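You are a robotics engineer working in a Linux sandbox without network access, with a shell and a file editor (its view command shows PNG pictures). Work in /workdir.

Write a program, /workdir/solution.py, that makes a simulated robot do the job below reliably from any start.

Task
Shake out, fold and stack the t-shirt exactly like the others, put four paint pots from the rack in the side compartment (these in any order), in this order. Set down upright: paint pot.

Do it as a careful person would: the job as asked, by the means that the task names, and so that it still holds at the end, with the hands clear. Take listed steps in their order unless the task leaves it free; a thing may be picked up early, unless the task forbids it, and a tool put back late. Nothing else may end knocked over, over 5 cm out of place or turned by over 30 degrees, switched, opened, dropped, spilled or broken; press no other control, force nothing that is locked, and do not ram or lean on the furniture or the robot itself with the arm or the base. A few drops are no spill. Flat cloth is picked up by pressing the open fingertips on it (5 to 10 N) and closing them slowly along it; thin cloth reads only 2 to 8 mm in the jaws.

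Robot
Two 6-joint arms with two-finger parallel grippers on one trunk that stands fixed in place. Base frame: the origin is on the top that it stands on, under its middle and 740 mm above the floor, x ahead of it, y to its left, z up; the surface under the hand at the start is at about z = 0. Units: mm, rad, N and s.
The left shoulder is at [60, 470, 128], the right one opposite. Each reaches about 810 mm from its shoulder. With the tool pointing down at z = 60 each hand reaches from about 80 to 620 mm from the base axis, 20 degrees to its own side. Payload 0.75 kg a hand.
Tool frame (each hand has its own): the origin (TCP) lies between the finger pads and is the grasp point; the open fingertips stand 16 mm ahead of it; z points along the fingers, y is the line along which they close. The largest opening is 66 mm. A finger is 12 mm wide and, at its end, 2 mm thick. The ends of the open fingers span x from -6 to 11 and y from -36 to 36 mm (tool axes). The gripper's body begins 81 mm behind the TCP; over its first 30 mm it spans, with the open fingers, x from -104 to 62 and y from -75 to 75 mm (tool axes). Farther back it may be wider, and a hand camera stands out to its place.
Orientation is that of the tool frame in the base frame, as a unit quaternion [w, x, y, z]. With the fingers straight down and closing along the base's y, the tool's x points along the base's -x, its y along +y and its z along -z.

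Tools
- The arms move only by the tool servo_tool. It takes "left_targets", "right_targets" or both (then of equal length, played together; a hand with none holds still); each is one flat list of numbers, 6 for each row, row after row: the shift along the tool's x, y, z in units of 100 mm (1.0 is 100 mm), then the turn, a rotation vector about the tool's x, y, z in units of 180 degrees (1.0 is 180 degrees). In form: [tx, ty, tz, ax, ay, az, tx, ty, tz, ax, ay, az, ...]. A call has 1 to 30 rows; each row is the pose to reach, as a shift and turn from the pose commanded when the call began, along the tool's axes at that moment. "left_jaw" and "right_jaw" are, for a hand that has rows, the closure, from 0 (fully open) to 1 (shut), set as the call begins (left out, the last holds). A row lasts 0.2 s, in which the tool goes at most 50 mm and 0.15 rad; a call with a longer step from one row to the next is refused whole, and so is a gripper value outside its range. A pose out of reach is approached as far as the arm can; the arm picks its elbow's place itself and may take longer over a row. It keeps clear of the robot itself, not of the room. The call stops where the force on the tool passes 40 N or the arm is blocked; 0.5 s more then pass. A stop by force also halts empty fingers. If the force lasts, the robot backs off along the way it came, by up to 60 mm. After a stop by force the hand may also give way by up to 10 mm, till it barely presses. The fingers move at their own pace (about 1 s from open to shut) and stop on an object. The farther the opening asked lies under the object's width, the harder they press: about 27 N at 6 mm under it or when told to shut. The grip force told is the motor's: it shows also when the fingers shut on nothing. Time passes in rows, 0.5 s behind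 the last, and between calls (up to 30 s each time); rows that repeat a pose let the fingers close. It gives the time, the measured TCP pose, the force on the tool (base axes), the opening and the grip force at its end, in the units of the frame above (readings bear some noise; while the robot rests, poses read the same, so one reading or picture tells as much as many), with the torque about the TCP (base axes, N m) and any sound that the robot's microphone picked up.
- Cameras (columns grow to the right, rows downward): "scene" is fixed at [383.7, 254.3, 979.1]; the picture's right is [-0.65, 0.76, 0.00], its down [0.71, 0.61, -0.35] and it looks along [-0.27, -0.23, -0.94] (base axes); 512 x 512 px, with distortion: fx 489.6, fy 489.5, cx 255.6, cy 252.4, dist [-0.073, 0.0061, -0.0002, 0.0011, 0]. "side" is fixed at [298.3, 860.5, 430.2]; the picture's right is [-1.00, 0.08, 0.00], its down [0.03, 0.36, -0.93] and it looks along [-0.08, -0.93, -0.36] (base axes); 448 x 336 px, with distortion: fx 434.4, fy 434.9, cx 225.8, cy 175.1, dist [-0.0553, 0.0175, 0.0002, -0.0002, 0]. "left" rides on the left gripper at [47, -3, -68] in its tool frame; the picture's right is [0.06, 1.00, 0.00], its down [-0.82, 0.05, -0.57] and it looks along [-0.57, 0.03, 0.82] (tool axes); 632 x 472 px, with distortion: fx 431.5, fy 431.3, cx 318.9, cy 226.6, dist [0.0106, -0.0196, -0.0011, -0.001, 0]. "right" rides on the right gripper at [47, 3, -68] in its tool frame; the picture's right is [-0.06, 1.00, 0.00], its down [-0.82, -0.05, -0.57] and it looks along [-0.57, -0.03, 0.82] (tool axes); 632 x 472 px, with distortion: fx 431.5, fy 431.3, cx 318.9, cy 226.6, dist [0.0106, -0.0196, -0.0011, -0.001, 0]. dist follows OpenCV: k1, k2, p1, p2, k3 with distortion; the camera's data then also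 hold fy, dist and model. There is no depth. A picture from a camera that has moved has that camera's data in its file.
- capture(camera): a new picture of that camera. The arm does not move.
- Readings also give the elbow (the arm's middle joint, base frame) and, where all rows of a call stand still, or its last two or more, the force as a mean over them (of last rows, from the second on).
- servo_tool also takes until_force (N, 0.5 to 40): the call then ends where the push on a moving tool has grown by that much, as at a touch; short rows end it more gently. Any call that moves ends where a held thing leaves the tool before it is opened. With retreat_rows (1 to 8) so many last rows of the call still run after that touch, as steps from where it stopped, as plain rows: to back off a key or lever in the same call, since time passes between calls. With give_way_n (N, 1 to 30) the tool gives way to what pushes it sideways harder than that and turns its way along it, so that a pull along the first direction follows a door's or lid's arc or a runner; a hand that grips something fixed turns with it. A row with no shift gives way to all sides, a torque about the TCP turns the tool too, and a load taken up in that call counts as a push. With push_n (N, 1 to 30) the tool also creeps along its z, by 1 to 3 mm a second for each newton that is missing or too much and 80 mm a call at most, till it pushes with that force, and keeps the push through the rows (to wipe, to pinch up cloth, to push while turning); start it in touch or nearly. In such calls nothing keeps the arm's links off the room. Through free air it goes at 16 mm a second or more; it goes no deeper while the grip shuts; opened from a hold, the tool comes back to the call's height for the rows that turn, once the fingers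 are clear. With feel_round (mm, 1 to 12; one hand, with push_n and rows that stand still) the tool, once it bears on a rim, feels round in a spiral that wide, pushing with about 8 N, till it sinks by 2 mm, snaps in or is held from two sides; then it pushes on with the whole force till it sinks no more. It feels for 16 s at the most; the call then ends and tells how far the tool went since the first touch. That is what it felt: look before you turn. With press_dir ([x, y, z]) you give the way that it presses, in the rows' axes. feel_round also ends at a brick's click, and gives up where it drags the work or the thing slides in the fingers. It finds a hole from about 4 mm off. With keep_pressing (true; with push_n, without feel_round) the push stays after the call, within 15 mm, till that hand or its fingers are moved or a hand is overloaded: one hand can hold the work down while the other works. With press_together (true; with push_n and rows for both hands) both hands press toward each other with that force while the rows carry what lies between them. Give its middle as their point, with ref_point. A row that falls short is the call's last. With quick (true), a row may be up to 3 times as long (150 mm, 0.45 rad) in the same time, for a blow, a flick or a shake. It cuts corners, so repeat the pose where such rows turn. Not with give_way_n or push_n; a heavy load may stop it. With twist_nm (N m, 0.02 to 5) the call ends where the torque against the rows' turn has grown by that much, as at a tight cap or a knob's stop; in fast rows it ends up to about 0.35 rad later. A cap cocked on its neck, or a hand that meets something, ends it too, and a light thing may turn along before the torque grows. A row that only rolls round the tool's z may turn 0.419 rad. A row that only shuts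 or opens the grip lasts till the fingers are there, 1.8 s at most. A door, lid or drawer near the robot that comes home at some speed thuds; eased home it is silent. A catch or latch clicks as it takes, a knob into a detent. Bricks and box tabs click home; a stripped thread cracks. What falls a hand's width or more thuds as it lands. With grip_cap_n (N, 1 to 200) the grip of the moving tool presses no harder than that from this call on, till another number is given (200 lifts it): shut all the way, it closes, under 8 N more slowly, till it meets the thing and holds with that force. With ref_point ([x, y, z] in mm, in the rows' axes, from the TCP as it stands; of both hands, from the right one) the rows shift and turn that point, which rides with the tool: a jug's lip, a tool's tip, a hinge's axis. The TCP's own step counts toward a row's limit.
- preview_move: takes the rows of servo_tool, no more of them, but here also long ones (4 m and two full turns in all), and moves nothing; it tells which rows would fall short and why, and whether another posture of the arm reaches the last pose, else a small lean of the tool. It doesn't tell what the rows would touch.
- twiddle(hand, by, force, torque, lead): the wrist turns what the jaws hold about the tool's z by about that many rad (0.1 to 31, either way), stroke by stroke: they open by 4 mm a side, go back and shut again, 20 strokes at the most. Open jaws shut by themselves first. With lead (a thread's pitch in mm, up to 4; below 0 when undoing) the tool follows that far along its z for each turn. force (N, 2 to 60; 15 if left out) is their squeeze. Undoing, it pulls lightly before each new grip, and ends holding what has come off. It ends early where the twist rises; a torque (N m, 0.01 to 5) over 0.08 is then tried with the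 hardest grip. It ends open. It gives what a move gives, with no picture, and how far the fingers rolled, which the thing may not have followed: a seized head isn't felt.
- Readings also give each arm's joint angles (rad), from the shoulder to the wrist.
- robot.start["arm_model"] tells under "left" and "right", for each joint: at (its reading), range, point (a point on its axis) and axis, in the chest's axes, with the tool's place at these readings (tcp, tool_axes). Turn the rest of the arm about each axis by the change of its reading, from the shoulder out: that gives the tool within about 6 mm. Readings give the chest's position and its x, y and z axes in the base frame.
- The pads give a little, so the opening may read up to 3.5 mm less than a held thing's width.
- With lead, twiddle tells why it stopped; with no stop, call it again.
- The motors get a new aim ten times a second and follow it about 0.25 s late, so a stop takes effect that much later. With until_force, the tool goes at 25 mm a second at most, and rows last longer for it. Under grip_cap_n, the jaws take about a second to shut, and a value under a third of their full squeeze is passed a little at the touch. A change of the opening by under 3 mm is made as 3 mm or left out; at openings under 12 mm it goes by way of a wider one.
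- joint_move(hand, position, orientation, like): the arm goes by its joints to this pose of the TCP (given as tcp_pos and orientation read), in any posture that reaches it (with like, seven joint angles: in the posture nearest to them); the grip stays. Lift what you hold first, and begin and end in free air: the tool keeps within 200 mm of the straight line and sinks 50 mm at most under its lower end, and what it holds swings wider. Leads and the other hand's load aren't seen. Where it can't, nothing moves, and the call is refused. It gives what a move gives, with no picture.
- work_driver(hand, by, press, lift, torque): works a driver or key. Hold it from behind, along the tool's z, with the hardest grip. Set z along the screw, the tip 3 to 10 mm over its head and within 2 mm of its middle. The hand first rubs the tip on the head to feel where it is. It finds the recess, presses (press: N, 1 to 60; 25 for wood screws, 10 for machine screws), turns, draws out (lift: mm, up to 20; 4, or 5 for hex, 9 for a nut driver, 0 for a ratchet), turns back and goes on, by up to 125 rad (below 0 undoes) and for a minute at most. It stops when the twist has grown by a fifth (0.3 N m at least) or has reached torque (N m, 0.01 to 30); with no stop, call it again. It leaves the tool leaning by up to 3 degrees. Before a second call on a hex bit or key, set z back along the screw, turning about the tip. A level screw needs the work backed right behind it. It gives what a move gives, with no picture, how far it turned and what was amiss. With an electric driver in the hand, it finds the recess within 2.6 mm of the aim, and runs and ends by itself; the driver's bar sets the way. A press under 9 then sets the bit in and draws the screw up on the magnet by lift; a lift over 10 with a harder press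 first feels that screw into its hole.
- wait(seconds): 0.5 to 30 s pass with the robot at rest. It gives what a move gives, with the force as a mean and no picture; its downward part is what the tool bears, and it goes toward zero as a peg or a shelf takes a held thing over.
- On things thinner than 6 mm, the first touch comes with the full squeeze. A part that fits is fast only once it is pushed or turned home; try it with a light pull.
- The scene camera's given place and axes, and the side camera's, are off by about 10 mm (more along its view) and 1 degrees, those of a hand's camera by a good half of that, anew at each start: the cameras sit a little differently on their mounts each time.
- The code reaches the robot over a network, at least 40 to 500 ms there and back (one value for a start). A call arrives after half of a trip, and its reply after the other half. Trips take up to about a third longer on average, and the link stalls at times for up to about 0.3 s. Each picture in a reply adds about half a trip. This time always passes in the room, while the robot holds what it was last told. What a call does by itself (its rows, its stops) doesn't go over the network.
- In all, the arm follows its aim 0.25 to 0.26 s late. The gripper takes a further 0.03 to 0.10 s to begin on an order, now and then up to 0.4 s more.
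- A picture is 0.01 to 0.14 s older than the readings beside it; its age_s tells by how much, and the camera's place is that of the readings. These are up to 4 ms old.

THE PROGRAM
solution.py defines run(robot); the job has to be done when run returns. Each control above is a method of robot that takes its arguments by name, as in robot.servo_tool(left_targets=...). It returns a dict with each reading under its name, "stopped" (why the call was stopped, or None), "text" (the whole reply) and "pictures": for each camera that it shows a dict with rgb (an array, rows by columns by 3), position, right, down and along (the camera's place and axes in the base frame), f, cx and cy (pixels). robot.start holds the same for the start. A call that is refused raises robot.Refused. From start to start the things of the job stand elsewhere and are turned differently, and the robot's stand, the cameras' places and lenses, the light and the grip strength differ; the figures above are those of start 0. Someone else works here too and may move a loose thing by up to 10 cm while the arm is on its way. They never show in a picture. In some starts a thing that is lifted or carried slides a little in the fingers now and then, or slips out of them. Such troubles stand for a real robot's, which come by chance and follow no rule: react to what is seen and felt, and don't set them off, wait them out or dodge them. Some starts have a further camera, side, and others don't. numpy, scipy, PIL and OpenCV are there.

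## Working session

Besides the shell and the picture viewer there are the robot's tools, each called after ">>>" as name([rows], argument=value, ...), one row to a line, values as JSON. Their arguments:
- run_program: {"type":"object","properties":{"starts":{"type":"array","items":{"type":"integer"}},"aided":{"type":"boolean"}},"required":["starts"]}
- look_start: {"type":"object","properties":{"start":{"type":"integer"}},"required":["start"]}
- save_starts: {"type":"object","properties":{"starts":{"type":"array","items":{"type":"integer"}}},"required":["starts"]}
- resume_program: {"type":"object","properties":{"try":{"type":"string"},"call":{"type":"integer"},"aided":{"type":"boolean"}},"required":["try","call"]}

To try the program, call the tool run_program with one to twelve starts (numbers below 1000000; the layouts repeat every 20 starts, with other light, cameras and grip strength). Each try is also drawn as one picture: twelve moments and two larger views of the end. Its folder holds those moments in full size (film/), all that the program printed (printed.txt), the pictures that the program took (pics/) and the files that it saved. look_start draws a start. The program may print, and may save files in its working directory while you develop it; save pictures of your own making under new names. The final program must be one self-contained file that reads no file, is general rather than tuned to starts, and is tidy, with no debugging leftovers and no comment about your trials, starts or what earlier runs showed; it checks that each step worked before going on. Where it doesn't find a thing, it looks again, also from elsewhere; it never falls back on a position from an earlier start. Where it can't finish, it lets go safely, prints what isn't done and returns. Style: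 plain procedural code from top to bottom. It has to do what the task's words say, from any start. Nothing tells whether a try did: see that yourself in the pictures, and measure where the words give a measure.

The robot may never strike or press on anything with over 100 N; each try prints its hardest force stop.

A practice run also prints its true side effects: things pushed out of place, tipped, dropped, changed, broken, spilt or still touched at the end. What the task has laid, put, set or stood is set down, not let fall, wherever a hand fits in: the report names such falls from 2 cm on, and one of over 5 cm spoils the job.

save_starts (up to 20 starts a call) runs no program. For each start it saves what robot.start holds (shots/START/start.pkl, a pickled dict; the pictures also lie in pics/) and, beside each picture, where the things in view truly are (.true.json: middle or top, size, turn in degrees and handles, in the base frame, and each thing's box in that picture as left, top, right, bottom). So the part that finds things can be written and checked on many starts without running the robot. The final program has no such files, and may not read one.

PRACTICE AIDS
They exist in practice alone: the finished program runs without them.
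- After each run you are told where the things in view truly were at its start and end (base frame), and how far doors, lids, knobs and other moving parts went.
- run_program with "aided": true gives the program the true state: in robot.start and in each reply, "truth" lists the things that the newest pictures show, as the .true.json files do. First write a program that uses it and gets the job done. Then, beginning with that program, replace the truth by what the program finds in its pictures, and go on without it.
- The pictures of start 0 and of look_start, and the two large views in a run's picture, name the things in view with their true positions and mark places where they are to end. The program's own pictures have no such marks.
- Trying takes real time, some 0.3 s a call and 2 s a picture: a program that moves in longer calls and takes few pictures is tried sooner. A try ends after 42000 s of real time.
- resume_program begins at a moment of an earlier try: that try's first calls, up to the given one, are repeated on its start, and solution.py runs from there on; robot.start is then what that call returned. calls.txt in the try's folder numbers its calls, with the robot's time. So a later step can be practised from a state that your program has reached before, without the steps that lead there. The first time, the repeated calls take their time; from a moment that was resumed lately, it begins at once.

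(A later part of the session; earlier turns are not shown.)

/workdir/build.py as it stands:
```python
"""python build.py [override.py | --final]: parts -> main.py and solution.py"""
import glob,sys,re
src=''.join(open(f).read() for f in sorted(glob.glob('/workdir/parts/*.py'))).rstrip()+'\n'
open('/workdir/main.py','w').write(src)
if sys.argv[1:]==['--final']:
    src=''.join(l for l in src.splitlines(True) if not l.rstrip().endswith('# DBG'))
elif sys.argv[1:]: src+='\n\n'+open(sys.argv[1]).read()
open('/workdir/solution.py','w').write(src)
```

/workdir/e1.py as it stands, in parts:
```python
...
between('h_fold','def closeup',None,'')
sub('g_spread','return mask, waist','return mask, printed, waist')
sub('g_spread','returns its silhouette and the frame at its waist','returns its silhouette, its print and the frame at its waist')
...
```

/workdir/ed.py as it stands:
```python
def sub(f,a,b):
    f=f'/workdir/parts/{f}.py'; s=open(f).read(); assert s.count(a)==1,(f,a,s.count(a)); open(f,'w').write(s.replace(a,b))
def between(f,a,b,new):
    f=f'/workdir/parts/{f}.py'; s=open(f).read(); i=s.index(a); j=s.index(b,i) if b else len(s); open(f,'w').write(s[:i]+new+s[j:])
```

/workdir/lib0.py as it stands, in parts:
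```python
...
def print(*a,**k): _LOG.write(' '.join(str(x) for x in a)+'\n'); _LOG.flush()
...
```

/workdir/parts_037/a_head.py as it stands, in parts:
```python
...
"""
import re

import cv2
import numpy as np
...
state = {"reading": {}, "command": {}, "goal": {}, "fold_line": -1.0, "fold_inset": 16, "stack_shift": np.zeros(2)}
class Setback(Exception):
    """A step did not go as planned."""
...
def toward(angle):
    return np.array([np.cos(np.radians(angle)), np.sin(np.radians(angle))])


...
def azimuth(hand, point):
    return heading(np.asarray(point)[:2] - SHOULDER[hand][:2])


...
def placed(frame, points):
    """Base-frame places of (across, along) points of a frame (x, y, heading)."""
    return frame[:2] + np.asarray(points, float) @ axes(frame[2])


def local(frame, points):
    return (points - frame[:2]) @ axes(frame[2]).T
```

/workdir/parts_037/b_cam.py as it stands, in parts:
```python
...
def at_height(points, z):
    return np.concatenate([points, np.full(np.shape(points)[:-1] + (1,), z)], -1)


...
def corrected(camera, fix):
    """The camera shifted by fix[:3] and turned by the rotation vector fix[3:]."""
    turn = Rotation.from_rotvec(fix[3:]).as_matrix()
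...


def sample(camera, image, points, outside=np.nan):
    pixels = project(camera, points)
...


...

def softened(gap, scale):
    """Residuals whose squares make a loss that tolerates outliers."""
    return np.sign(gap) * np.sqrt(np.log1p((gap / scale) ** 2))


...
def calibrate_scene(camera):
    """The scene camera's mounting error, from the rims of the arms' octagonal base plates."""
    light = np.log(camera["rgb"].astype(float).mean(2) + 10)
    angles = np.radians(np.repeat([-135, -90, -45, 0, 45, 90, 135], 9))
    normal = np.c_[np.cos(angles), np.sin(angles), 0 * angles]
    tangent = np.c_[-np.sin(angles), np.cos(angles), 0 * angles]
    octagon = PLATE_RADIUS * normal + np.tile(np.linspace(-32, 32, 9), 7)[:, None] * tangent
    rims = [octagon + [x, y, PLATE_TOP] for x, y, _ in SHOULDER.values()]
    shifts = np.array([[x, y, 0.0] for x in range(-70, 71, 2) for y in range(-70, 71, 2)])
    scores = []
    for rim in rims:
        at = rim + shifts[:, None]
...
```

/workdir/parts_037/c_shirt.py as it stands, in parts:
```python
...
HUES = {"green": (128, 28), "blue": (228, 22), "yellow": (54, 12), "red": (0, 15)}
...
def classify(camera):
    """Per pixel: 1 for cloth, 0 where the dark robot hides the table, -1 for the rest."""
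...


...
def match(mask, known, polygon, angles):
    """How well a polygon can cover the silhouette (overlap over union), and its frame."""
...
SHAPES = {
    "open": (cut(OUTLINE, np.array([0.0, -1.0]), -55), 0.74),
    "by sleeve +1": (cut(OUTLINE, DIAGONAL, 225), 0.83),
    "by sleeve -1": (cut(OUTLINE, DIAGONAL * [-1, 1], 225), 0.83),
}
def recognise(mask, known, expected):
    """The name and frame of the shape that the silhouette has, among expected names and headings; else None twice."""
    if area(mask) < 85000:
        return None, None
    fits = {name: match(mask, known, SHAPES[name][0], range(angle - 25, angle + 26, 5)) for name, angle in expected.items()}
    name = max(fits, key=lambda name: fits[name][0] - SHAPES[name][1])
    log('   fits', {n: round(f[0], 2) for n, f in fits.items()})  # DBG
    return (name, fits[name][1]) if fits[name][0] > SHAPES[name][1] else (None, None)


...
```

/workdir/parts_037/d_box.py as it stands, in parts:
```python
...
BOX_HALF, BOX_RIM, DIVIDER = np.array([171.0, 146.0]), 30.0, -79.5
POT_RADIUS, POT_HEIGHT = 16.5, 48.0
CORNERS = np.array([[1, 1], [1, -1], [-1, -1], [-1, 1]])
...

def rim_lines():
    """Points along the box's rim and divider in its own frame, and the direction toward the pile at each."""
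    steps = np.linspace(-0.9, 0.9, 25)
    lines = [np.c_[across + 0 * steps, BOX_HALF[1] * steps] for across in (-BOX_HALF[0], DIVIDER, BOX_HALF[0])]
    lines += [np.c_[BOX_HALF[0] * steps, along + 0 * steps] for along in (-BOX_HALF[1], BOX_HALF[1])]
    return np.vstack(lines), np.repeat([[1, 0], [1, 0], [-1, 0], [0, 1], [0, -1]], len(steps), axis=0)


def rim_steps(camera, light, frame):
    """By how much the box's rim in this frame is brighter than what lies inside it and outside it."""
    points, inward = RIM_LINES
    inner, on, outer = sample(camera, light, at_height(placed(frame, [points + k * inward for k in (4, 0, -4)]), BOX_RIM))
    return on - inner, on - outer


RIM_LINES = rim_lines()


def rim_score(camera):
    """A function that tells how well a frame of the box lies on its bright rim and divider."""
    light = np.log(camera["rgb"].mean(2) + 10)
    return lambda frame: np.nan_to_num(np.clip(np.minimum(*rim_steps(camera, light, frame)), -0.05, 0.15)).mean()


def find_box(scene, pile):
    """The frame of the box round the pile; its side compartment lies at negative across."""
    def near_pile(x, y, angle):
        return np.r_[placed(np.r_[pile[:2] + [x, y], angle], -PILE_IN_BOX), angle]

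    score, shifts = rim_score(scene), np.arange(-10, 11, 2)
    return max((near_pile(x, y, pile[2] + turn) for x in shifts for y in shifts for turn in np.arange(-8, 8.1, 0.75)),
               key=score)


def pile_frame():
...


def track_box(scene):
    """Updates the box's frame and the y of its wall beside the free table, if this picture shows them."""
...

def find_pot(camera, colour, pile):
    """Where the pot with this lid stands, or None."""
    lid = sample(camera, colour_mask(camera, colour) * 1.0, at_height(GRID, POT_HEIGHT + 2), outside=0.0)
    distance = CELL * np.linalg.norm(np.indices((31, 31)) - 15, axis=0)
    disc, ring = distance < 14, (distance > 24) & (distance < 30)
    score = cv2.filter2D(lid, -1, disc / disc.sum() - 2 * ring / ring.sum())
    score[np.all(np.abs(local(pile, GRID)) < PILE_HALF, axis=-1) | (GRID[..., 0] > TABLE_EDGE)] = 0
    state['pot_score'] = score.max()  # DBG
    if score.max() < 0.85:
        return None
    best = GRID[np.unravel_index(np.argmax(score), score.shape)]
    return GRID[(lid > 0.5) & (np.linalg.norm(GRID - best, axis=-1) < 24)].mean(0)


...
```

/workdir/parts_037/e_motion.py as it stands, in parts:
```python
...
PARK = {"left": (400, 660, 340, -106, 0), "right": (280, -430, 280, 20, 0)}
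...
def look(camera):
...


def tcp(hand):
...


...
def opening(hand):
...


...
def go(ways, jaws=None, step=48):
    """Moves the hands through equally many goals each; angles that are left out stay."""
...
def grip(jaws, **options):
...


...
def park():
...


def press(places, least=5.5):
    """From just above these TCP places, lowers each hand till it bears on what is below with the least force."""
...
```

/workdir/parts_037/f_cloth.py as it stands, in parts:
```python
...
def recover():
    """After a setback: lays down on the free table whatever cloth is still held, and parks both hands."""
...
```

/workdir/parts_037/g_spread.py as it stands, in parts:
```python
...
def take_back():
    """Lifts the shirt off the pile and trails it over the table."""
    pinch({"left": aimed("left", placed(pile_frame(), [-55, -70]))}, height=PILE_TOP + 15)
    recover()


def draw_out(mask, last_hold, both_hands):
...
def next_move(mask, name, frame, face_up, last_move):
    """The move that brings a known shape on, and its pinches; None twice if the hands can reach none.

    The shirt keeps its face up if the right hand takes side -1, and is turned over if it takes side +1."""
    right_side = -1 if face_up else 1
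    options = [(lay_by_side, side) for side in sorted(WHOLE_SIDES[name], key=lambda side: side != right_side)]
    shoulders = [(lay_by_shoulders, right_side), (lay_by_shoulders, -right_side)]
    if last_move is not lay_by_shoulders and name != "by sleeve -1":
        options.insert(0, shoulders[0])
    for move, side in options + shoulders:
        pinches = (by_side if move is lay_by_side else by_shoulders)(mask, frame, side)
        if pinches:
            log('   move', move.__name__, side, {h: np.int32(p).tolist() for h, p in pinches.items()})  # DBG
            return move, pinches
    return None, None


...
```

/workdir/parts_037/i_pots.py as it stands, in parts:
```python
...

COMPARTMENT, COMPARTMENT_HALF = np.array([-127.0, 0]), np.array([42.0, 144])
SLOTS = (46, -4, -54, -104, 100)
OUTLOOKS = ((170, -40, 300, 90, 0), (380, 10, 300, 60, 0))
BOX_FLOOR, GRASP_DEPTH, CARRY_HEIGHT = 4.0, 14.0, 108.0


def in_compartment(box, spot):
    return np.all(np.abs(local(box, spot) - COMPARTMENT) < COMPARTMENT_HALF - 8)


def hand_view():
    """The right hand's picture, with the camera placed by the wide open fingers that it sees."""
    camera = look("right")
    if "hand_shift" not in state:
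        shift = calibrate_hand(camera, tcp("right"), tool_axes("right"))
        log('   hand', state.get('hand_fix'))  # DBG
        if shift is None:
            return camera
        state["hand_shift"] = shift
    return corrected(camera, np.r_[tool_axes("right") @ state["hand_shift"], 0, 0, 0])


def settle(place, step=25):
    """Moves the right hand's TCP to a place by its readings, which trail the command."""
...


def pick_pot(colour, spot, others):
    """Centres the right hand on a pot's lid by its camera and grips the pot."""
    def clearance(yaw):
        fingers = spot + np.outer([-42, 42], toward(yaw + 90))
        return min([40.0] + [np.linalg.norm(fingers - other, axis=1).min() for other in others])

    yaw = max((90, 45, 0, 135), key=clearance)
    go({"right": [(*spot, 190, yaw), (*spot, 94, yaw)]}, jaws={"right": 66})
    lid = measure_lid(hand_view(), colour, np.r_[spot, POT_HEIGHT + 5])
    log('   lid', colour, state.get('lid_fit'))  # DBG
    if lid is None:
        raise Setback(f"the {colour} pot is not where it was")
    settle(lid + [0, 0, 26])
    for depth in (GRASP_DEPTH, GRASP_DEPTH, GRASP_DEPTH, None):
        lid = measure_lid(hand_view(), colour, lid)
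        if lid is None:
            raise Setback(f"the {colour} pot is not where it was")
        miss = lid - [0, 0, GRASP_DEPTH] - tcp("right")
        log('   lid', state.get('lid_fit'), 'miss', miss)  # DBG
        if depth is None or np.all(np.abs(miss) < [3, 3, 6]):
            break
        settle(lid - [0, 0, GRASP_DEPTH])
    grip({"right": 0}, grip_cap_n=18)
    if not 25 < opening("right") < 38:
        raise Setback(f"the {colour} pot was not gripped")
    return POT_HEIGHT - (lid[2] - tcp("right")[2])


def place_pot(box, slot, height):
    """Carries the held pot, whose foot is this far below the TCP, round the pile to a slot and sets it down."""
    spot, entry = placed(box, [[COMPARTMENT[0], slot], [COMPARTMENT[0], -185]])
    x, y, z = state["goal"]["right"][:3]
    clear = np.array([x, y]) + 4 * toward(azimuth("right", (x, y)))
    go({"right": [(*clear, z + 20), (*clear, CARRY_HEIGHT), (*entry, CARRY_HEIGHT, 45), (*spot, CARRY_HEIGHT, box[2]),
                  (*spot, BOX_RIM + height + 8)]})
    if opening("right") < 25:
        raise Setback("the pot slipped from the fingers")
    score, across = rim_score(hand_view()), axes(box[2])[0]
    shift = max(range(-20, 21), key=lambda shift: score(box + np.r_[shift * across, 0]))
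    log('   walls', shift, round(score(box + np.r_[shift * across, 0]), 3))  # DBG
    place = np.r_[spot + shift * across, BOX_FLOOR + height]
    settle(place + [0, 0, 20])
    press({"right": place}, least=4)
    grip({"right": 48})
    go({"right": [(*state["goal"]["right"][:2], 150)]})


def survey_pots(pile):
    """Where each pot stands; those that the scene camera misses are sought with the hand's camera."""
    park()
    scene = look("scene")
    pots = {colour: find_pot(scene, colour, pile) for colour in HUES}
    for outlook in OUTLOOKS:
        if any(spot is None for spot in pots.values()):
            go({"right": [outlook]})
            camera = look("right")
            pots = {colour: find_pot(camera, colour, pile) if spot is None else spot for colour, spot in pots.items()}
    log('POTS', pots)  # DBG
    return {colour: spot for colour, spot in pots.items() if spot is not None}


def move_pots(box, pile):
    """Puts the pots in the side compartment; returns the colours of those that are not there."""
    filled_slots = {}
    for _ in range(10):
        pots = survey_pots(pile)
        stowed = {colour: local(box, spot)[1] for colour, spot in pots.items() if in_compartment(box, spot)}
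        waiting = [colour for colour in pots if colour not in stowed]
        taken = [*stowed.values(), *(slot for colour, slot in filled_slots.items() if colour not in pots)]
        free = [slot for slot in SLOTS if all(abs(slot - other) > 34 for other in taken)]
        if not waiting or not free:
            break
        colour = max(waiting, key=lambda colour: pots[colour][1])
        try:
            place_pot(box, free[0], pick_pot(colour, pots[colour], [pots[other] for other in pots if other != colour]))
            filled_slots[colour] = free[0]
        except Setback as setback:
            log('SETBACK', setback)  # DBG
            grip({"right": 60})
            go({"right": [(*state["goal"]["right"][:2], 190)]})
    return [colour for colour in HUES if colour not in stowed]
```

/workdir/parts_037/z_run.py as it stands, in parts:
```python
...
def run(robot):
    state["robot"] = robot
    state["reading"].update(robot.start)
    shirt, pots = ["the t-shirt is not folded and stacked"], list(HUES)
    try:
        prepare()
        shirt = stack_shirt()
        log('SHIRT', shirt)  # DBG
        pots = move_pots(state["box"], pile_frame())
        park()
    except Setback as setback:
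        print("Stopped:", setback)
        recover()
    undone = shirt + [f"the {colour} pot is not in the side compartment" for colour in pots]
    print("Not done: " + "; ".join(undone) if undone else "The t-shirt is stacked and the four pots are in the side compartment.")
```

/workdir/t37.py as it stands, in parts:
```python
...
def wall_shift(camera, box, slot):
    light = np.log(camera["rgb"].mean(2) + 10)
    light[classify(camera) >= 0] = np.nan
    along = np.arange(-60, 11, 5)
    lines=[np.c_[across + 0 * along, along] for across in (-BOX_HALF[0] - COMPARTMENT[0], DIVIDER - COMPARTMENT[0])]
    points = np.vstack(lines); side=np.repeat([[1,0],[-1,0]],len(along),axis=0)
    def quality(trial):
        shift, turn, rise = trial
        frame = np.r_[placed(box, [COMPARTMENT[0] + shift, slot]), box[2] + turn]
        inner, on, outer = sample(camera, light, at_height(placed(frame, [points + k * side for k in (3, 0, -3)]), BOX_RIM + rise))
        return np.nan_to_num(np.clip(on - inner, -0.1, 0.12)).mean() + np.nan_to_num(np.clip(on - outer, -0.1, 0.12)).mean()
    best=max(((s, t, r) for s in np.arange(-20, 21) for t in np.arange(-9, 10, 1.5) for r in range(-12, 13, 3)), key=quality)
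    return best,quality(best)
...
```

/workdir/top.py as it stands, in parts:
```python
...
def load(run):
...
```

View /workdir/runs/037_start85/film.png

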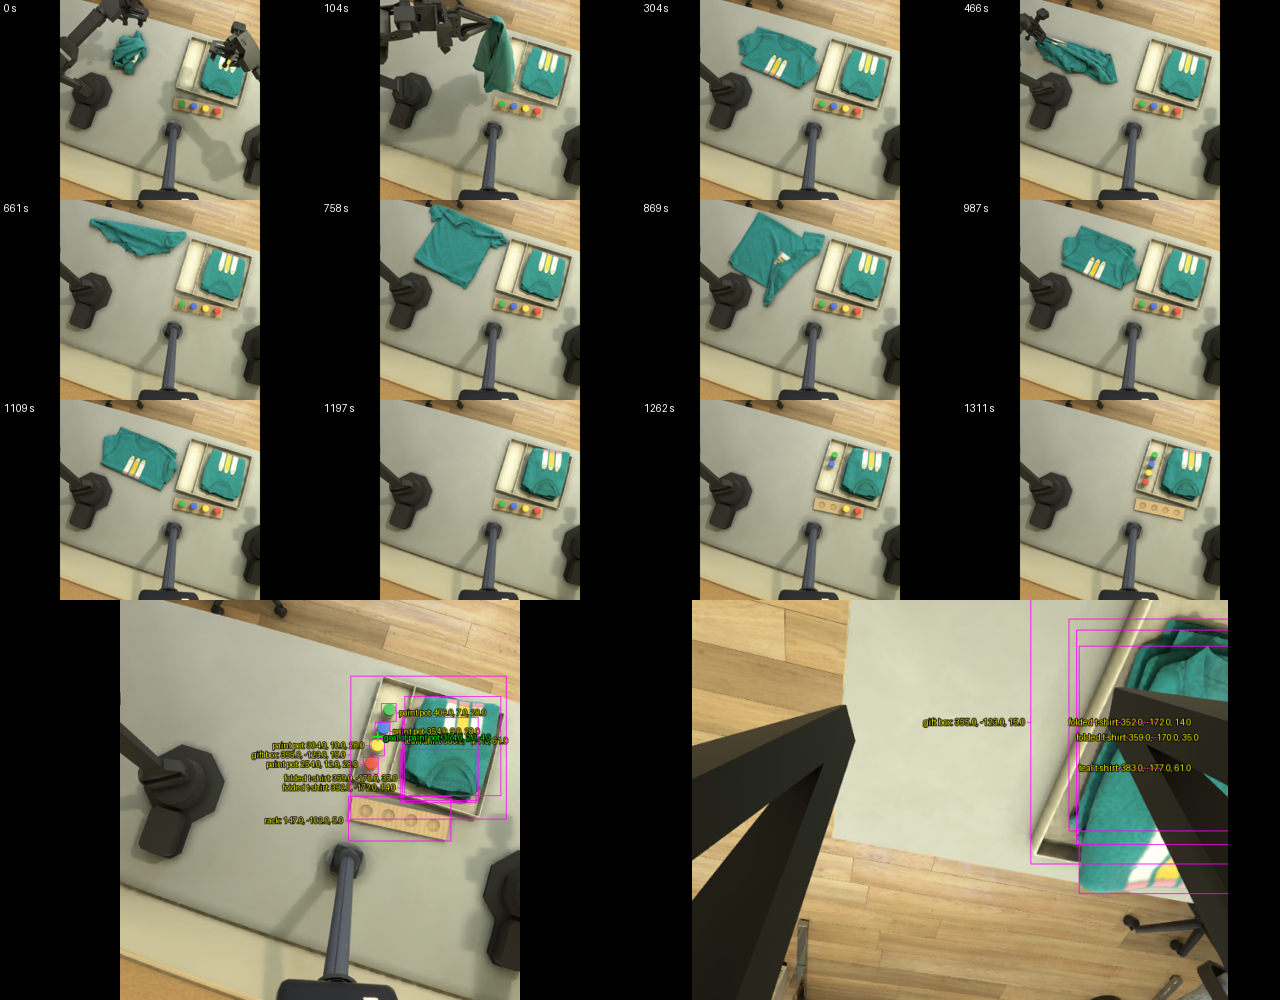

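```bash
cd /workdir; python - <<'E'
from ed import *
between('d_box','def rim_lines():','def find_box(','''def rim_lines():
    """Points along the box's rim and divider in its own frame, and the direction toward the pile at each."""
    steps = np.linspace(-0.9, 0.9, 25)
    lines = [np.c_[across + 0 * steps, BOX_HALF[1] * steps] for across in (-BOX_HALF[0], DIVIDER, BOX_HALF[0])]
    lines += [np.c_[BOX_HALF[0] * steps, along + 0 * steps] for along in (-BOX_HALF[1], BOX_HALF[1])]
    return np.vstack(lines), np.repeat([[1, 0], [1, 0], [-1, 0], [0, 1], [0, -1]], len(steps), axis=0)


RIM_LINES = rim_lines()


def rim_steps(camera, light, frame, lines=RIM_LINES):
    """By how much the box's rim in this frame is brighter than what lies inside it and outside it."""
    points, inward = lines
    points = at_height(placed(frame, [points + k * inward for k in (4, 0, -4)]), BOX_RIM)
    inner, on, outer = sample(camera, light, points)
    return on - inner, on - outer


def bare_light(camera):
    """A picture's brightness, left out where cloth or the robot is seen."""
    return np.where(ndimage.binary_dilation(classify(camera) >= 0), np.nan, brightness(camera))


def rim_score(camera):
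    """A function that tells how well a frame of the box lies on its bright rim and divider."""
    light = brightness(camera)
    return lambda frame: np.nan_to_num(np.clip(np.minimum(*rim_steps(camera, light, frame)), -0.05, 0.15)).mean()


''')
sub('d_box','''    light = np.log(camera["rgb"].mean(2) + 10)
    light[ndimage.binary_dilation(classify(camera) >= 0, iterations=1)] = np.nan
''','''    light = bare_light(camera)
''')
sub('b_cam','''    light = np.log(camera["rgb"].astype(float).mean(2) + 10)
''','''    light = brightness(camera)
''')
sub('b_cam','''def softened(''','''def brightness(camera):
    return np.log(camera["rgb"].mean(2) + 10)


def softened(''')
sub('d_box','''def find_pot(''','''def compartment_offset(camera, box, slot):
    """How far across from its expected place a hand camera just above a slot sees the side compartment."""
    light = bare_light(camera)
    walls = np.array([[side * COMPARTMENT_HALF[0], along] for side in (-1, 1) for along in range(-60, 11, 5)])

    def quality(trial):
        shift, turn, rise = trial
        frame = np.r_[placed(box, COMPARTMENT + [shift, slot]), box[2] + turn]
        steps = rim_steps(corrected(camera, np.r_[0, 0, rise, 0, 0, 0]), light, frame, (walls, np.array([1, 0])))
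        return np.nan_to_num(np.clip(steps, -0.1, 0.12)).mean()

    return max(product(range(-20, 21), np.arange(-9, 10, 1.5), range(-12, 13, 3)), key=quality)[0]


def find_pot(''')
sub('d_box','''POT_RADIUS, POT_HEIGHT''','''COMPARTMENT, COMPARTMENT_HALF = np.array([-125.25, 0]), np.array([45.75, 146.0])
POT_RADIUS, POT_HEIGHT''')
sub('i_pots','''COMPARTMENT, COMPARTMENT_HALF = np.array([-127.0, 0]), np.array([42.0, 144])
''','')
sub('i_pots','COMPARTMENT_HALF - 8','COMPARTMENT_HALF - 11')
between('i_pots','    score, across = rim_score','    settle(place + [0, 0, 20])','''    shift = compartment_offset(hand_view(), box, slot)
    log('   walls', shift)  # DBG
    place = np.r_[placed(box, COMPARTMENT + [shift, slot]), BOX_FLOOR + height]
''')
sub('a_head','import re\n','import re\nfrom itertools import product\n')
sub('c_shirt','''    return (name, fits[name][1]) if fits[name][0] > SHAPES[name][1] else (None, None)''','''    fit, frame = fits[name]
    return (name, frame) if fit > SHAPES[name][1] and abs(frame[2] - expected[name]) < 35 else (None, None)''')
sub('g_spread','''        if pinches:
            log('   move\'''','''        if pinches and np.linalg.norm(np.subtract(pinches["left"], pinches["right"])[:2]) > 200:
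            log('   move\'''')
sub('g_spread','''            recover()
            last_hold = None
    raise''','''            recover()
            last_hold, lays = None, lays + 1
    raise''')
E
python build.py; python - <<'E'
import pickle,numpy as np,main as M,time,re,glob
D=pickle.load(open('/tmp/walls.pkl','rb')); t=time.time()
E=np.array([M.compartment_offset(d['cam'],d['box'],d['slot'])+1.75-d['need'] for d in D]); print(E.mean(),E.std(),np.round(E),(time.time()-t)/len(D))
# headings and spans of all recognised shapes / moves
H=[];S=[]
for f in glob.glob('runs/03[4-7]_start*/log.txt'):
    last='d'
    for l in open(f):
        m=re.match(r'ROUND (open|by sleeve ..) \[(.*?)\]',l)
        if m:
            exp={'d':{'open':180,'by sleeve +1':45,'by sleeve -1':325},'lay_by_side':{'open':75},'lay_by_shoulders':{'open':175}}[last].get(m.group(1))
            if exp: H.append((round(float(m.group(2).split()[2])-exp),f[5:16]))
        if l.startswith('ROUND None'): last='d'
        if l.startswith('   move'):
            last=l.split()[1]; p=eval(l[l.index('{'):]); S.append((int(np.linalg.norm(np.subtract(p['left'],p['right'])[:2])),last[7:],f[5:16]))
print(sorted(H,key=lambda h:-abs(h[0]))[:25],len(H)); print(sorted(S)[:20],len(S))
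E
```

```text
-0.23176504674858242 1.8448423900049316 [ 1.  1. -0. -0.  0. -1.  2.  0. -1.  2. -0.  1. -0. -4. -3. -1. -7. -0.  0.  1. -0. -1.  1. -2. -2.  3.  2.  2.  3.  1.  1.  2. -3.  1.  1. -1. -0. -2. -3. -2.  3. -0.  1. -0. -0.  1. -1.  1. -3.
 -1.  4. -7. -0. -1. -0. -0. -0.  1.  2.  1. -0. -0. -1. -0.  2. -1.  1. -2. -3.  1.  1. -0. -0. -1. -2. -0. -2. -1.  1. -1. -1. -0. -0.  1.  1.  2.  1.  3. -1.  2.  2.  2. -3. -1. -3. -1.] 0.4948359727859497
[(152, '037_start82'), (152, '037_start82'), (152, '037_start82'), (152, '037_start82'), (152, '037_start82'), (152, '037_start82'), (47, '037_start82'), (25, '034_start49'), (22, '037_start88'), (22, '037_start88'), (19, '037_start88'), (19, '034_start49'), (-15, '034_start55'), (-15, '035_start66'), (-15, '037_start84'), (-14, '036_start76'), (-13, '036_start73'), (13, '036_start77'), (-13, '034_start47'), (12, '036_start73'), (-12, '037_start88'), (-11, '036_start73'), (11, '034_start46'), (-11, '035_start63'), (11, '034_start47')] 222
[(34, 'side', '037_start82'), (34, 'side', '037_start82'), (34, 'side', '037_start82'), (34, 'side', '037_start82'), (34, 'side', '037_start82'), (34, 'side', '037_start82'), (34, 'side', '037_start82'), (253, 'side', '036_start78'), (271, 'side', '034_start48'), (271, 'side', '035_start66'), (279, 'side', '036_start77'), (279, 'side', '037_start88'), (280, 'side', '034_start45'), (280, 'side', '034_start51'), (280, 'side', '037_start88'), (281, 'side', '036_start78'), (282, 'side', '034_start49'), (283, 'side', '034_start55'), (284, 'side', '037_start80'), (285, 'side', '036_start69')] 218
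```

```bash
cd /workdir; grep -h "SETBACK" runs/03[2-7]_start*/log.txt | cut -c1-90 | sed 's/[0-9.]\+/N/g' | sort | uniq -c | sort -rn; grep -h "changed" runs/03[2-7]_start*/log.txt | awk '$2>500{print $2}' | sort -n | tail; grep -il "someone\|moved by\|slid\|slip" runs/0*/text.txt | head; cat runs/037_start85/text.txt | head -20
```

```text
     39 SETBACK the fingers did not catch the cloth
     12 SETBACK the shirt was not folded in half
      8 SETBACK stopped in row N (right hand): the held thing left the tool; the commanded pose is
      7 SETBACK a pose was out of reach
      6 SETBACK the fold was uneven
      5 SETBACK the shirt would not lie open
      2 SETBACK the shirt slipped from the fingers
      2 SETBACK stopped in row N (left hand): the force on the tool passed its limit at N N (the
      1 SETBACK the shirt has been moved
      1 SETBACK the fingers missed a layer
      1 SETBACK stopped in row N (right hand): the held thing left the tool; the commanded pose i
      1 SETBACK stopped in row N (left hand): the held thing left the tool; the commanded pose is 
      1 SETBACK stopped in row N (left hand): the arm was blocked (upper arm on something outside
14572.0
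#1 clock: 2.9
left_tcp_pos: [401.4, 658.5, 341.2]
left_orientation: [-0.001, 0.798, 0.603, -0.007]
left_contact_force: [-9.8, -6.6, -9.7]
left_moment: [0.0, 0.11, 0.17]
left_gripper_width: 66.0
left_grasp_force: 0.0
left_joint angles: [-0.504, 0.223, 0.0, 0.887, 0.0, 2.046, -2.353]
left_elbow: [169.1, 530.0, 406.8]
right_tcp_pos: [337.6, -97.0, 231.8]
right_orientation: [-0.008, -0.004, 1.0, -0.009]
right_contact_force: [-0.8, 0.0, 0.3]
right_moment: [0.0, -0.11, -0.02]
right_gripper_width: 66.0
right_grasp_force: 0.0
right_joint angles: [0.93, 0.41, 0.0, 0.986, 0.002, 1.77, 0.922]
right_elbow: [164.0, -330.2, 378.9]
chest position: [0.1, -0.1, 128.1]
chest axes: [[1.0, 0.0, 0.0], [0.0, 1.0, 0.0], [0.0, 0.0, 1.0]]
#2 clock: 4.9
```

```bash
cd /workdir; cat > t38.py <<'E'
"""unexplained jumps of any thing between consecutive pictures"""
import sys,json,glob,re,numpy as np
for f in sorted(glob.glob('runs/0*_start*/truth.jsonl')):
    try: R=[json.loads(l) for l in open(f)]
    except: continue
    first=None
    for r in R:
        c,T=r[0],r[1]
        if c!='scene' or not T: continue
        pots=np.array([x['centre'] for x in T if x['name']=='paint pot']); o={x['name']:np.array(x['centre']) for x in T if x['name'] in('gift box','rack')}
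        if first is None: first=(pots,o); seen=set(); continue
        for n in o:
            if n in first[1] and np.linalg.norm(o[n]-first[1][n])>25 and n not in seen: print(f[5:16],n,first[1][n],o[n],r[2:]); seen.add(n)
        for p in pots:
            if len(first[0])==4 and np.linalg.norm(first[0]-p,axis=1).min()>20 and p[0]<215 and 'p' not in seen: print(f[5:16],'pot',p,r[2:]); seen.add('p')
E
python t38.py
```

```text
005_start1/ pot [   7. -194.   16.] []
011_start11 pot [181.   2.  30.] [223]
011_start9/ gift box [ 358. -123.   15.] [639.  22. 218.] [87]
032_start24 gift box [ 370. -131.   15.] [ 375. -157.   15.] [536]
033_start34 pot [ 122. -361.   16.] [126]
033_start34 gift box [ 371. -135.   15.] [ 535. -106.   15.] [156]
033_start39 gift box [ 352. -131.   15.] [246. 429. 107.] [125]
033_start39 pot [ 121. -122.   30.] [125]
```

```bash
cd /workdir; grep -c "left the tool\|slipped" runs/0[13][0-9]_start*/log.txt | grep -v ":0"; grep -l "has been moved" runs/*/log.txt; for s in 036_start74 036_start75 037_start84 037_start89; do grep -B4 "left the tool" runs/$s/log.txt | cut -c1-200; done; cat o_pots.py
```

```text
runs/032_start23/log.txt:1
runs/032_start26/log.txt:1
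runs/033_start36/log.txt:2
runs/033_start40/log.txt:2
runs/033_start41/log.txt:2
runs/034_start49/log.txt:2
runs/034_start54/log.txt:2
runs/035_start62/log.txt:2
runs/036_start74/log.txt:2
runs/036_start75/log.txt:2
runs/037_start84/log.txt:2
runs/037_start89/log.txt:2
runs/033_start39/log.txt
#51[20s] servo t=85.4  | l [204 607 418] e=[-2 -2 -2] F=[-1 -6 -9] w=3.6 | r [153  82 416] e=[ 3  7 -4] F=[ 1  3 -1] w=1.6
   stretch 457 537 [3.9 4.4 4.6 6.2]
#52[18s] servo t=86.3  | l [204 596 421] e=[0 2 1] F=[2 3 7] w=3.6 | r [153  82 416] e=[ 3  7 -4] F=[ 0  3 -2] w=1.6
#53[53s] servo t=88.2  | l [204 593 418] e=[ 0 -1 -2] F=[-3 -1 -8] w=3.6 | r [151  77 422] e=[1 2 2] F=[ -1 -15 -14] w=1.6
#54[111s] servo t=92.0 stopped in row 13 (right hand): the held thing left the tool; the commanded pose is now th | l [430 582  73] e=[-28   0  31] F=[ 0  0 -1] w=3.6 | r [473  59  76] e=[-31  -4  34]
SETBACK stopped in row 13 (right hand): the held thing left the tool; the commanded pose is now the measured one
   press ('right', [3.2, 4.2, -0.5], 8.2) ('left', [0.6, 0.4, 0.2], 6.1)
#136[147s] servo t=278.1  | l [505 124  19] e=[-2 -1 16] F=[-10   7   4] w=3.4 | r [137 185  21] e=[ 9  0 24] F=[ 1 -4  9] w=4.8
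#137[98s] servo t=282.4  | l [240 504 495] e=[ 2 -3  0] F=[2 0 8] w=3.2 | r [165 146 485] e=[  0  15 -10] F=[ 0  4 -1] w=4.1
#138[19s] servo t=283.3  | l [243 524 493] e=[ 1 -3 -2] F=[-1 -4 -9] w=3.2 | r [165 146 485] e=[  0  15 -10] F=[-1 -1 -6] w=4.1
#139[38s] servo t=285.1 stopped in row 1 (right hand): the held thing left the tool; the commanded pose is now the | l [247 545 494] e=[ 1 -2 -2] F=[-1  1  0] w=3.2 | r [166 145 487] e=[ 1 15 -8] F=[1
SETBACK stopped in row 1 (right hand): the held thing left the tool; the commanded pose is now the measured one
#165[85s] servo t=375.5  | l [232 494 494] e=[ 1 -3 -1] F=[ 0 -1  6] w=2.2 | r [168 169 490] e=[ 3  9 -5] F=[ 0 -1 -4] w=2.3
#166[15s] servo t=376.6  | l [236 515 492] e=[ 1 -2 -3] F=[ -2  -3 -11] w=2.2 | r [168 169 491] e=[ 3  9 -4] F=[ 0  0 -2] w=2.3
#167[16s] servo t=377.6  | l [239 535 493] e=[ 1 -1 -2] F=[ -1  -4 -11] w=2.0 | r [168 169 492] e=[ 3  9 -3] F=[ 0  0 -2] w=2.3
#168[13s] servo t=378.8  | l [245 552 491] e=[ 3 -4 -4] F=[ 0 -3 -4] w=2.2 | r [168 169 492] e=[ 3  9 -3] F=[ 0  1 -2] w=2.3
#169[26s] servo t=380.5 stopped in row 1 (left hand): the held thing left the tool; the commanded pose is now the  | l [249 576 492] e=[ 3  1 -3] F=[0 0 0] w=0.0 | r [168 169 492] e=[ 3  9 -3] F=[1 9 
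SETBACK stopped in row 1 (left hand): the held thing left the tool; the commanded pose is now the measured one
   press ('right', [2.4, 3.9, -3.9], 6.8) ('left', [1.7, 0.6, 0.6], 8.7)
#312[89s] servo t=642.3  | l [491 182  20] e=[ 3  2 15] F=[-3  2  8] w=4.4 | r [122 246  17] e=[10  1 26] F=[2 2 9] w=3.6
#313[60s] servo t=646.7  | l [240 539 493] e=[ 2 -2 -2] F=[ 0 -1  1] w=4.0 | r [164 181 483] e=[ -1  16 -12] F=[ 0 10  2] w=3.2
#314[13s] servo t=647.7  | l [243 558 492] e=[ 1 -3 -3] F=[ -2  -5 -12] w=4.0 | r [164 181 485] e=[ -1  15 -10] F=[ 0 12  2] w=3.2
#315[22s] servo t=649.5 stopped in row 1 (right hand): the held thing left the tool; the commanded pose is now the | l [246 580 492] e=[ 0  0 -3] F=[-3  0 -9] w=4.0 | r [165 180 485] e=[  0  14 -10] F
SETBACK stopped in row 1 (right hand): the held thing left the tool; the commanded pose is now the measured one
def run(robot):
    prepare(robot); box,pile=locate_box(); log('missing',move_pots(box,pile)); park(); look('scene')
```

```bash
cd /workdir; python - <<'E'
from ed import *
sub('d_box','''    """How far across from its expected place a hand camera just above a slot sees the side compartment."""''','''    """How far across from its expected place a hand camera above a slot sees the side compartment; None if not at all."""''')
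sub('d_box','''    return max(product(range(-20, 21), np.arange(-9, 10, 1.5), range(-12, 13, 3)), key=quality)[0]''','''    best = max(product(range(-20, 21), np.arange(-9, 10, 1.5), range(-12, 13, 3)), key=quality)
    state['wall_quality'] = quality(best)  # DBG
    return best[0] if quality(best) > 0.03 else None''')
between('i_pots','def place_pot(','def survey_pots(','''def holds_pot():
    return 25 < opening("right") < 38


def over_slot(slot, height):
    """Carries the held pot round the pile to just above a slot; the slot's place as the hand sees it, or None."""
    box = state["box"]
    spot, entry = placed(box, COMPARTMENT + [[0, slot], [0, -185]])
    go({"right": [(*entry, CARRY_HEIGHT, 45), (*spot, CARRY_HEIGHT, box[2]), (*spot, BOX_RIM + height + 8)]})
    if not holds_pot():
        raise Setback("the pot slipped from the fingers")
    shift = compartment_offset(hand_view(), box, slot)
    log('   walls', shift, state['wall_quality'])  # DBG
    return None if shift is None else placed(box, COMPARTMENT + [shift, slot])


def set_pot_down(spot, height):
    """Lowers the held pot, whose foot is this far below the TCP, till it stands; then lets go and rises."""
    place = np.r_[spot, BOX_FLOOR + height]
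    settle(place + [0, 0, 20])
    press({"right": place}, least=4)
    grip({"right": 48})
    go({"right": [(*state["goal"]["right"][:2], 150)]})


def stow_pot(slot, height):
    """Lifts the gripped pot and stands it in a slot; looks for the box again if the hand does not see it there."""
    x, y, z = state["goal"]["right"][:3]
    clear = np.array([x, y]) + 4 * toward(azimuth("right", (x, y)))
    go({"right": [(*clear, z + 20), (*clear, CARRY_HEIGHT)]})
    spot = over_slot(slot, height)
    if spot is None:
        go({"right": [(*state["goal"]["right"][:2], 160), (*clear, 160, 45), PARK["right"]]})
        track_box(look("scene"))
        go({"right": [(*clear, 160, 45)]})
        spot = over_slot(slot, height)
    set_pot_down(placed(state["box"], COMPARTMENT + [0, slot]) if spot is None else spot, height)


def abandon_pot():
    """After a setback: stands a pot that is still held on the free table, opens the hand and lifts it."""
    if holds_pot() and tcp("right")[2] > POT_HEIGHT + 5:
        go({"right": [(*state["goal"]["right"][:2], 160), (*SPARE_PLACE, 160, 60), (*SPARE_PLACE, 80)]})
        set_pot_down(SPARE_PLACE, POT_HEIGHT - GRASP_DEPTH - BOX_FLOOR)
    grip({"right": 60})
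    go({"right": [(*state["goal"]["right"][:2], 190)]})


''')
between('i_pots','def survey_pots(','    for outlook in OUTLOOKS','''def survey_pots():
    """Where each pot stands; those that the scene camera misses are sought with the hand's camera."""
    park()
    scene = look("scene")
    track_box(scene)
    pile = pile_frame()
    pots = {colour: find_pot(scene, colour, pile) for colour in HUES}
''')
between('i_pots','def move_pots(','        waiting = ','''def move_pots():
    """Puts the pots in the side compartment; returns the colours of those that are not there."""
    filled_slots = {}
    for _ in range(10):
        pots = survey_pots()
        stowed = {colour: local(state["box"], spot)[1] for colour, spot in pots.items() if in_compartment(spot)}
''')
sub('i_pots','place_pot(box, free[0], ','stow_pot(free[0], ')
sub('i_pots','''            grip({"right": 60})
            go({"right": [(*state["goal"]["right"][:2], 190)]})
    return''','''            abandon_pot()
    return''')
sub('i_pots','''def in_compartment(box, spot):
    return np.all(np.abs(local(box, spot)''','''def in_compartment(spot):
    return np.all(np.abs(local(state["box"], spot)''')
sub('i_pots','''    if not 25 < opening("right") < 38:
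        raise Setback(f"the {colour} pot was not gripped")''','''    if not holds_pot():
        raise Setback(f"the {colour} pot was not gripped")''')
sub('i_pots','''def holds_pot():
    return 25 < opening("right") < 38


''','')
sub('i_pots','''def hand_view():''','''def holds_pot():
    return 25 < opening("right") < 38


def hand_view():''')
sub('i_pots','''BOX_FLOOR, GRASP''','''SPARE_PLACE = (270, -390)
BOX_FLOOR, GRASP''')
sub('z_run','move_pots(state["box"], pile_frame())','move_pots()')
E
python build.py; python - <<'E'
import pickle,numpy as np,main as M
D=pickle.load(open('/tmp/walls.pkl','rb')); Q=[];W=[]
for k,d in enumerate(D[::3]):
    M.compartment_offset(d['cam'],d['box'],d['slot']); Q.append(M.state['wall_quality'])
    M.compartment_offset(d['cam'],d['box']+np.r_[0,[35,-35,60,-70][k%4],0],d['slot']); W.append(M.state['wall_quality'])
print(np.round(np.sort(Q),3)); print(np.round(np.sort(W),3))
E
cat parts/i_pots.py
```

```text
[0.  0.1 0.1 0.1 0.1 0.1 0.1 0.1 0.1 0.1 0.1 0.1 0.1 0.1 0.1 0.1 0.1 0.1 0.1 0.1 0.1 0.1 0.1 0.1 0.1 0.1 0.1 0.1 0.1 0.1 0.1 0.1]
[0. 0. 0. 0. 0. 0. 0. 0. 0. 0. 0. 0. 0. 0. 0. 0. 0. 0. 0. 0. 0. 0. 0. 0. 0. 0. 0. 0. 0. 0. 0. 0.]
# ---------------------------------------------------------------- the pots

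SLOTS = (46, -4, -54, -104, 100)
OUTLOOKS = ((170, -40, 300, 90, 0), (380, 10, 300, 60, 0))
SPARE_PLACE = (270, -390)
BOX_FLOOR, GRASP_DEPTH, CARRY_HEIGHT = 4.0, 14.0, 108.0


def in_compartment(spot):
    return np.all(np.abs(local(state["box"], spot) - COMPARTMENT) < COMPARTMENT_HALF - 11)


def holds_pot():
    return 25 < opening("right") < 38


def hand_view():
    """The right hand's picture, with the camera placed by the wide open fingers that it sees."""
    camera = look("right")
    if "hand_shift" not in state:
        shift = calibrate_hand(camera, tcp("right"), tool_axes("right"))
        log('   hand', state.get('hand_fix'))  # DBG
        if shift is None:
            return camera
        state["hand_shift"] = shift
    return corrected(camera, np.r_[tool_axes("right") @ state["hand_shift"], 0, 0, 0])


def settle(place, step=25):
    """Moves the right hand's TCP to a place by its readings, which trail the command."""
    go({"right": [state["goal"]["right"][:3] + place - tcp("right")]}, step=step)


def pick_pot(colour, spot, others):
    """Centres the right hand on a pot's lid by its camera and grips the pot."""
    def clearance(yaw):
        fingers = spot + np.outer([-42, 42], toward(yaw + 90))
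        return min([40.0] + [np.linalg.norm(fingers - other, axis=1).min() for other in others])

    yaw = max((90, 45, 0, 135), key=clearance)
    go({"right": [(*spot, 190, yaw), (*spot, 94, yaw)]}, jaws={"right": 66})
    lid = measure_lid(hand_view(), colour, np.r_[spot, POT_HEIGHT + 5])
    log('   lid', colour, state.get('lid_fit'))  # DBG
    if lid is None:
        raise Setback(f"the {colour} pot is not where it was")
    settle(lid + [0, 0, 26])
    for depth in (GRASP_DEPTH, GRASP_DEPTH, GRASP_DEPTH, None):
        lid = measure_lid(hand_view(), colour, lid)
        if lid is None:
            raise Setback(f"the {colour} pot is not where it was")
        miss = lid - [0, 0, GRASP_DEPTH] - tcp("right")
        log('   lid', state.get('lid_fit'), 'miss', miss)  # DBG
        if depth is None or np.all(np.abs(miss) < [3, 3, 6]):
            break
        settle(lid - [0, 0, GRASP_DEPTH])
    grip({"right": 0}, grip_cap_n=18)
    if not holds_pot():
        raise Setback(f"the {colour} pot was not gripped")
    return POT_HEIGHT - (lid[2] - tcp("right")[2])


def over_slot(slot, height):
    """Carries the held pot round the pile to just above a slot; the slot's place as the hand sees it, or None."""
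    box = state["box"]
    spot, entry = placed(box, COMPARTMENT + [[0, slot], [0, -185]])
    go({"right": [(*entry, CARRY_HEIGHT, 45), (*spot, CARRY_HEIGHT, box[2]), (*spot, BOX_RIM + height + 8)]})
    if not holds_pot():
        raise Setback("the pot slipped from the fingers")
    shift = compartment_offset(hand_view(), box, slot)
    log('   walls', shift, state['wall_quality'])  # DBG
    return None if shift is None else placed(box, COMPARTMENT + [shift, slot])


def set_pot_down(spot, height):
    """Lowers the held pot, whose foot is this far below the TCP, till it stands; then lets go and rises."""
    place = np.r_[spot, BOX_FLOOR + height]
    settle(place + [0, 0, 20])
    press({"right": place}, least=4)
    grip({"right": 48})
    go({"right": [(*state["goal"]["right"][:2], 150)]})


def stow_pot(slot, height):
    """Lifts the gripped pot and stands it in a slot; looks for the box again if the hand does not see it there."""
    x, y, z = state["goal"]["right"][:3]
    clear = np.array([x, y]) + 4 * toward(azimuth("right", (x, y)))
    go({"right": [(*clear, z + 20), (*clear, CARRY_HEIGHT)]})
    spot = over_slot(slot, height)
    if spot is None:
        go({"right": [(*state["goal"]["right"][:2], 160), (*clear, 160, 45), PARK["right"]]})
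        track_box(look("scene"))
        go({"right": [(*clear, 160, 45)]})
        spot = over_slot(slot, height)
    set_pot_down(placed(state["box"], COMPARTMENT + [0, slot]) if spot is None else spot, height)


def abandon_pot():
    """After a setback: stands a pot that is still held on the free table, opens the hand and lifts it."""
    if holds_pot() and tcp("right")[2] > POT_HEIGHT + 5:
        go({"right": [(*state["goal"]["right"][:2], 160), (*SPARE_PLACE, 160, 60), (*SPARE_PLACE, 80)]})
        set_pot_down(SPARE_PLACE, POT_HEIGHT - GRASP_DEPTH - BOX_FLOOR)
    grip({"right": 60})
    go({"right": [(*state["goal"]["right"][:2], 190)]})


def survey_pots():
    """Where each pot stands; those that the scene camera misses are sought with the hand's camera."""
    park()
    scene = look("scene")
    track_box(scene)
    pile = pile_frame()
    pots = {colour: find_pot(scene, colour, pile) for colour in HUES}
    for outlook in OUTLOOKS:
        if any(spot is None for spot in pots.values()):
            go({"right": [outlook]})
            camera = look("right")
            pots = {colour: find_pot(camera, colour, pile) if spot is None else spot for colour, spot in pots.items()}
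    log('POTS', pots)  # DBG
    return {colour: spot for colour, spot in pots.items() if spot is not None}


def move_pots():
    """Puts the pots in the side compartment; returns the colours of those that are not there."""
    filled_slots = {}
    for _ in range(10):
        pots = survey_pots()
        stowed = {colour: local(state["box"], spot)[1] for colour, spot in pots.items() if in_compartment(spot)}
        waiting = [colour for colour in pots if colour not in stowed]
        taken = [*stowed.values(), *(slot for colour, slot in filled_slots.items() if colour not in pots)]
        free = [slot for slot in SLOTS if all(abs(slot - other) > 34 for other in taken)]
        if not waiting or not free:
            break
        colour = max(waiting, key=lambda colour: pots[colour][1])
        try:
            stow_pot(free[0], pick_pot(colour, pots[colour], [pots[other] for other in pots if other != colour]))
            filled_slots[colour] = free[0]
        except Setback as setback:
            log('SETBACK', setback)  # DBG
            abandon_pot()
    return [colour for colour in HUES if colour not in stowed]
```

```bash
cd /workdir; python - <<'E'
from ed import *
between('i_pots','def over_slot(','def survey_pots(','''def over_slot(slot, height):
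    """Carries the held pot round the pile to just above a slot; how far across the hand sees the slot, or None."""
    box = state["box"]
    spot, entry = placed(box, COMPARTMENT + [[0, slot], [0, -185]])
    go({"right": [(*entry, CARRY_HEIGHT, 45), (*spot, CARRY_HEIGHT, box[2]), (*spot, BOX_RIM + height + 8)]})
    if not holds_pot():
        raise Setback("the pot slipped from the fingers")
    return compartment_offset(hand_view(), box, slot)


def set_pot_down(place):
    """Lowers the held pot till it stands, with the TCP near this place; then lets go and rises."""
    settle(place + [0, 0, 20])
    press({"right": place}, least=4)
    grip({"right": 48})
    go({"right": [(*state["goal"]["right"][:2], 150)]})


def stow_pot(slot, height):
    """Stands the gripped pot, whose foot is this far below the TCP, in a slot; after a setback, back where it was."""
    home, (x, y, z, yaw, _) = tcp("right"), state["goal"]["right"]
    clear = np.array([x, y]) + 4 * toward(azimuth("right", (x, y)))
    try:
        go({"right": [(*clear, z + 20), (*clear, CARRY_HEIGHT)]})
        shift = over_slot(slot, height)
        if shift is None:
            go({"right": [(*state["goal"]["right"][:2], 160), (x, y, 160), PARK["right"]]})
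            track_box(look("scene"))
            go({"right": [(x, y, 160, yaw)]})
            shift = over_slot(slot, height)
        log('   walls', shift, round(100 * state['wall_quality']))  # DBG
        set_pot_down(np.r_[placed(state["box"], COMPARTMENT + [shift or 0, slot]), BOX_FLOOR + height])
    except Setback:
        if holds_pot():
            go({"right": [(*state["goal"]["right"][:2], 160), (x, y, 160, yaw), (x, y, z + 40)]})
            set_pot_down(home)
        raise


''')
sub('i_pots','''            abandon_pot()
''','''            grip({"right": 60})
            go({"right": [(*state["goal"]["right"][:2], 190)]})
''')
sub('i_pots','''SPARE_PLACE = (270, -390)
''','')
E
python build.py; python - <<'E'
import pickle,numpy as np,main as M
D=pickle.load(open('/tmp/walls.pkl','rb')); Q=[];W=[]
for k,d in enumerate(D):
    M.compartment_offset(d['cam'],d['box'],d['slot']); Q.append(M.state['wall_quality'])
    if k%3==0: M.compartment_offset(d['cam'],d['box']+np.r_[0,[35,-35,60,-70][k%4],0],d['slot']); W.append(M.state['wall_quality'])
print(np.int32(1000*np.sort(Q))); print(np.int32(1000*np.sort(W)))
E
```

```text
[42 42 45 46 46 48 48 49 50 51 52 53 55 55 55 55 55 56 58 58 58 58 59 59 59 59 59 59 59 59 60 60 60 60 61 61 61 61 62 62 62 62 62 62 63 64 64 64 65 65 65 65 66 66 66 67 67 67 67 67 68 68 68 68 68 69
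 69 69 69 69 70 70 70 70 71 71 72 72 72 73 74 74 74 74 74 74 75 75 77 78 79 80 81 81 82 84]
[12 12 13 13 13 14 15 15 17 17 17 17 18 18 18 19 19 19 20 21 22 23 28 30 36 36 36 36 37 38 41 52]
```

```bash
cd /workdir; python - <<'E'
from ed import *
sub('d_box','quality(best) > 0.03 else','quality(best) > 0.035 else')
E
cat > o_pots.py <<'E'
import os
N = int(os.getcwd().split('start')[1].split('_')[0])
def stack_shirt(): return []
_over_slot = over_slot
count = [0]
def over_slot(slot, height):
    count[0] += 1
    if N % 4 == 1 and count[0] == 2:
        state['box'] = state['box'] + [10, 60, 0]
    if N % 4 == 2 and count[0] == 2:
        _over_slot(slot, height); raise Setback('test')
    if N % 4 in (0, 3):
        x, y = state['goal']['right'][:2]
        for _ in range(3):
            go({'right': [(x, y, 200), (x + 100, y - 100, 260), (x, y, 200), (x, y, CARRY_HEIGHT)]})
    return _over_slot(slot, height)
E
python build.py o_pots.py
```

```text
(no output)
```

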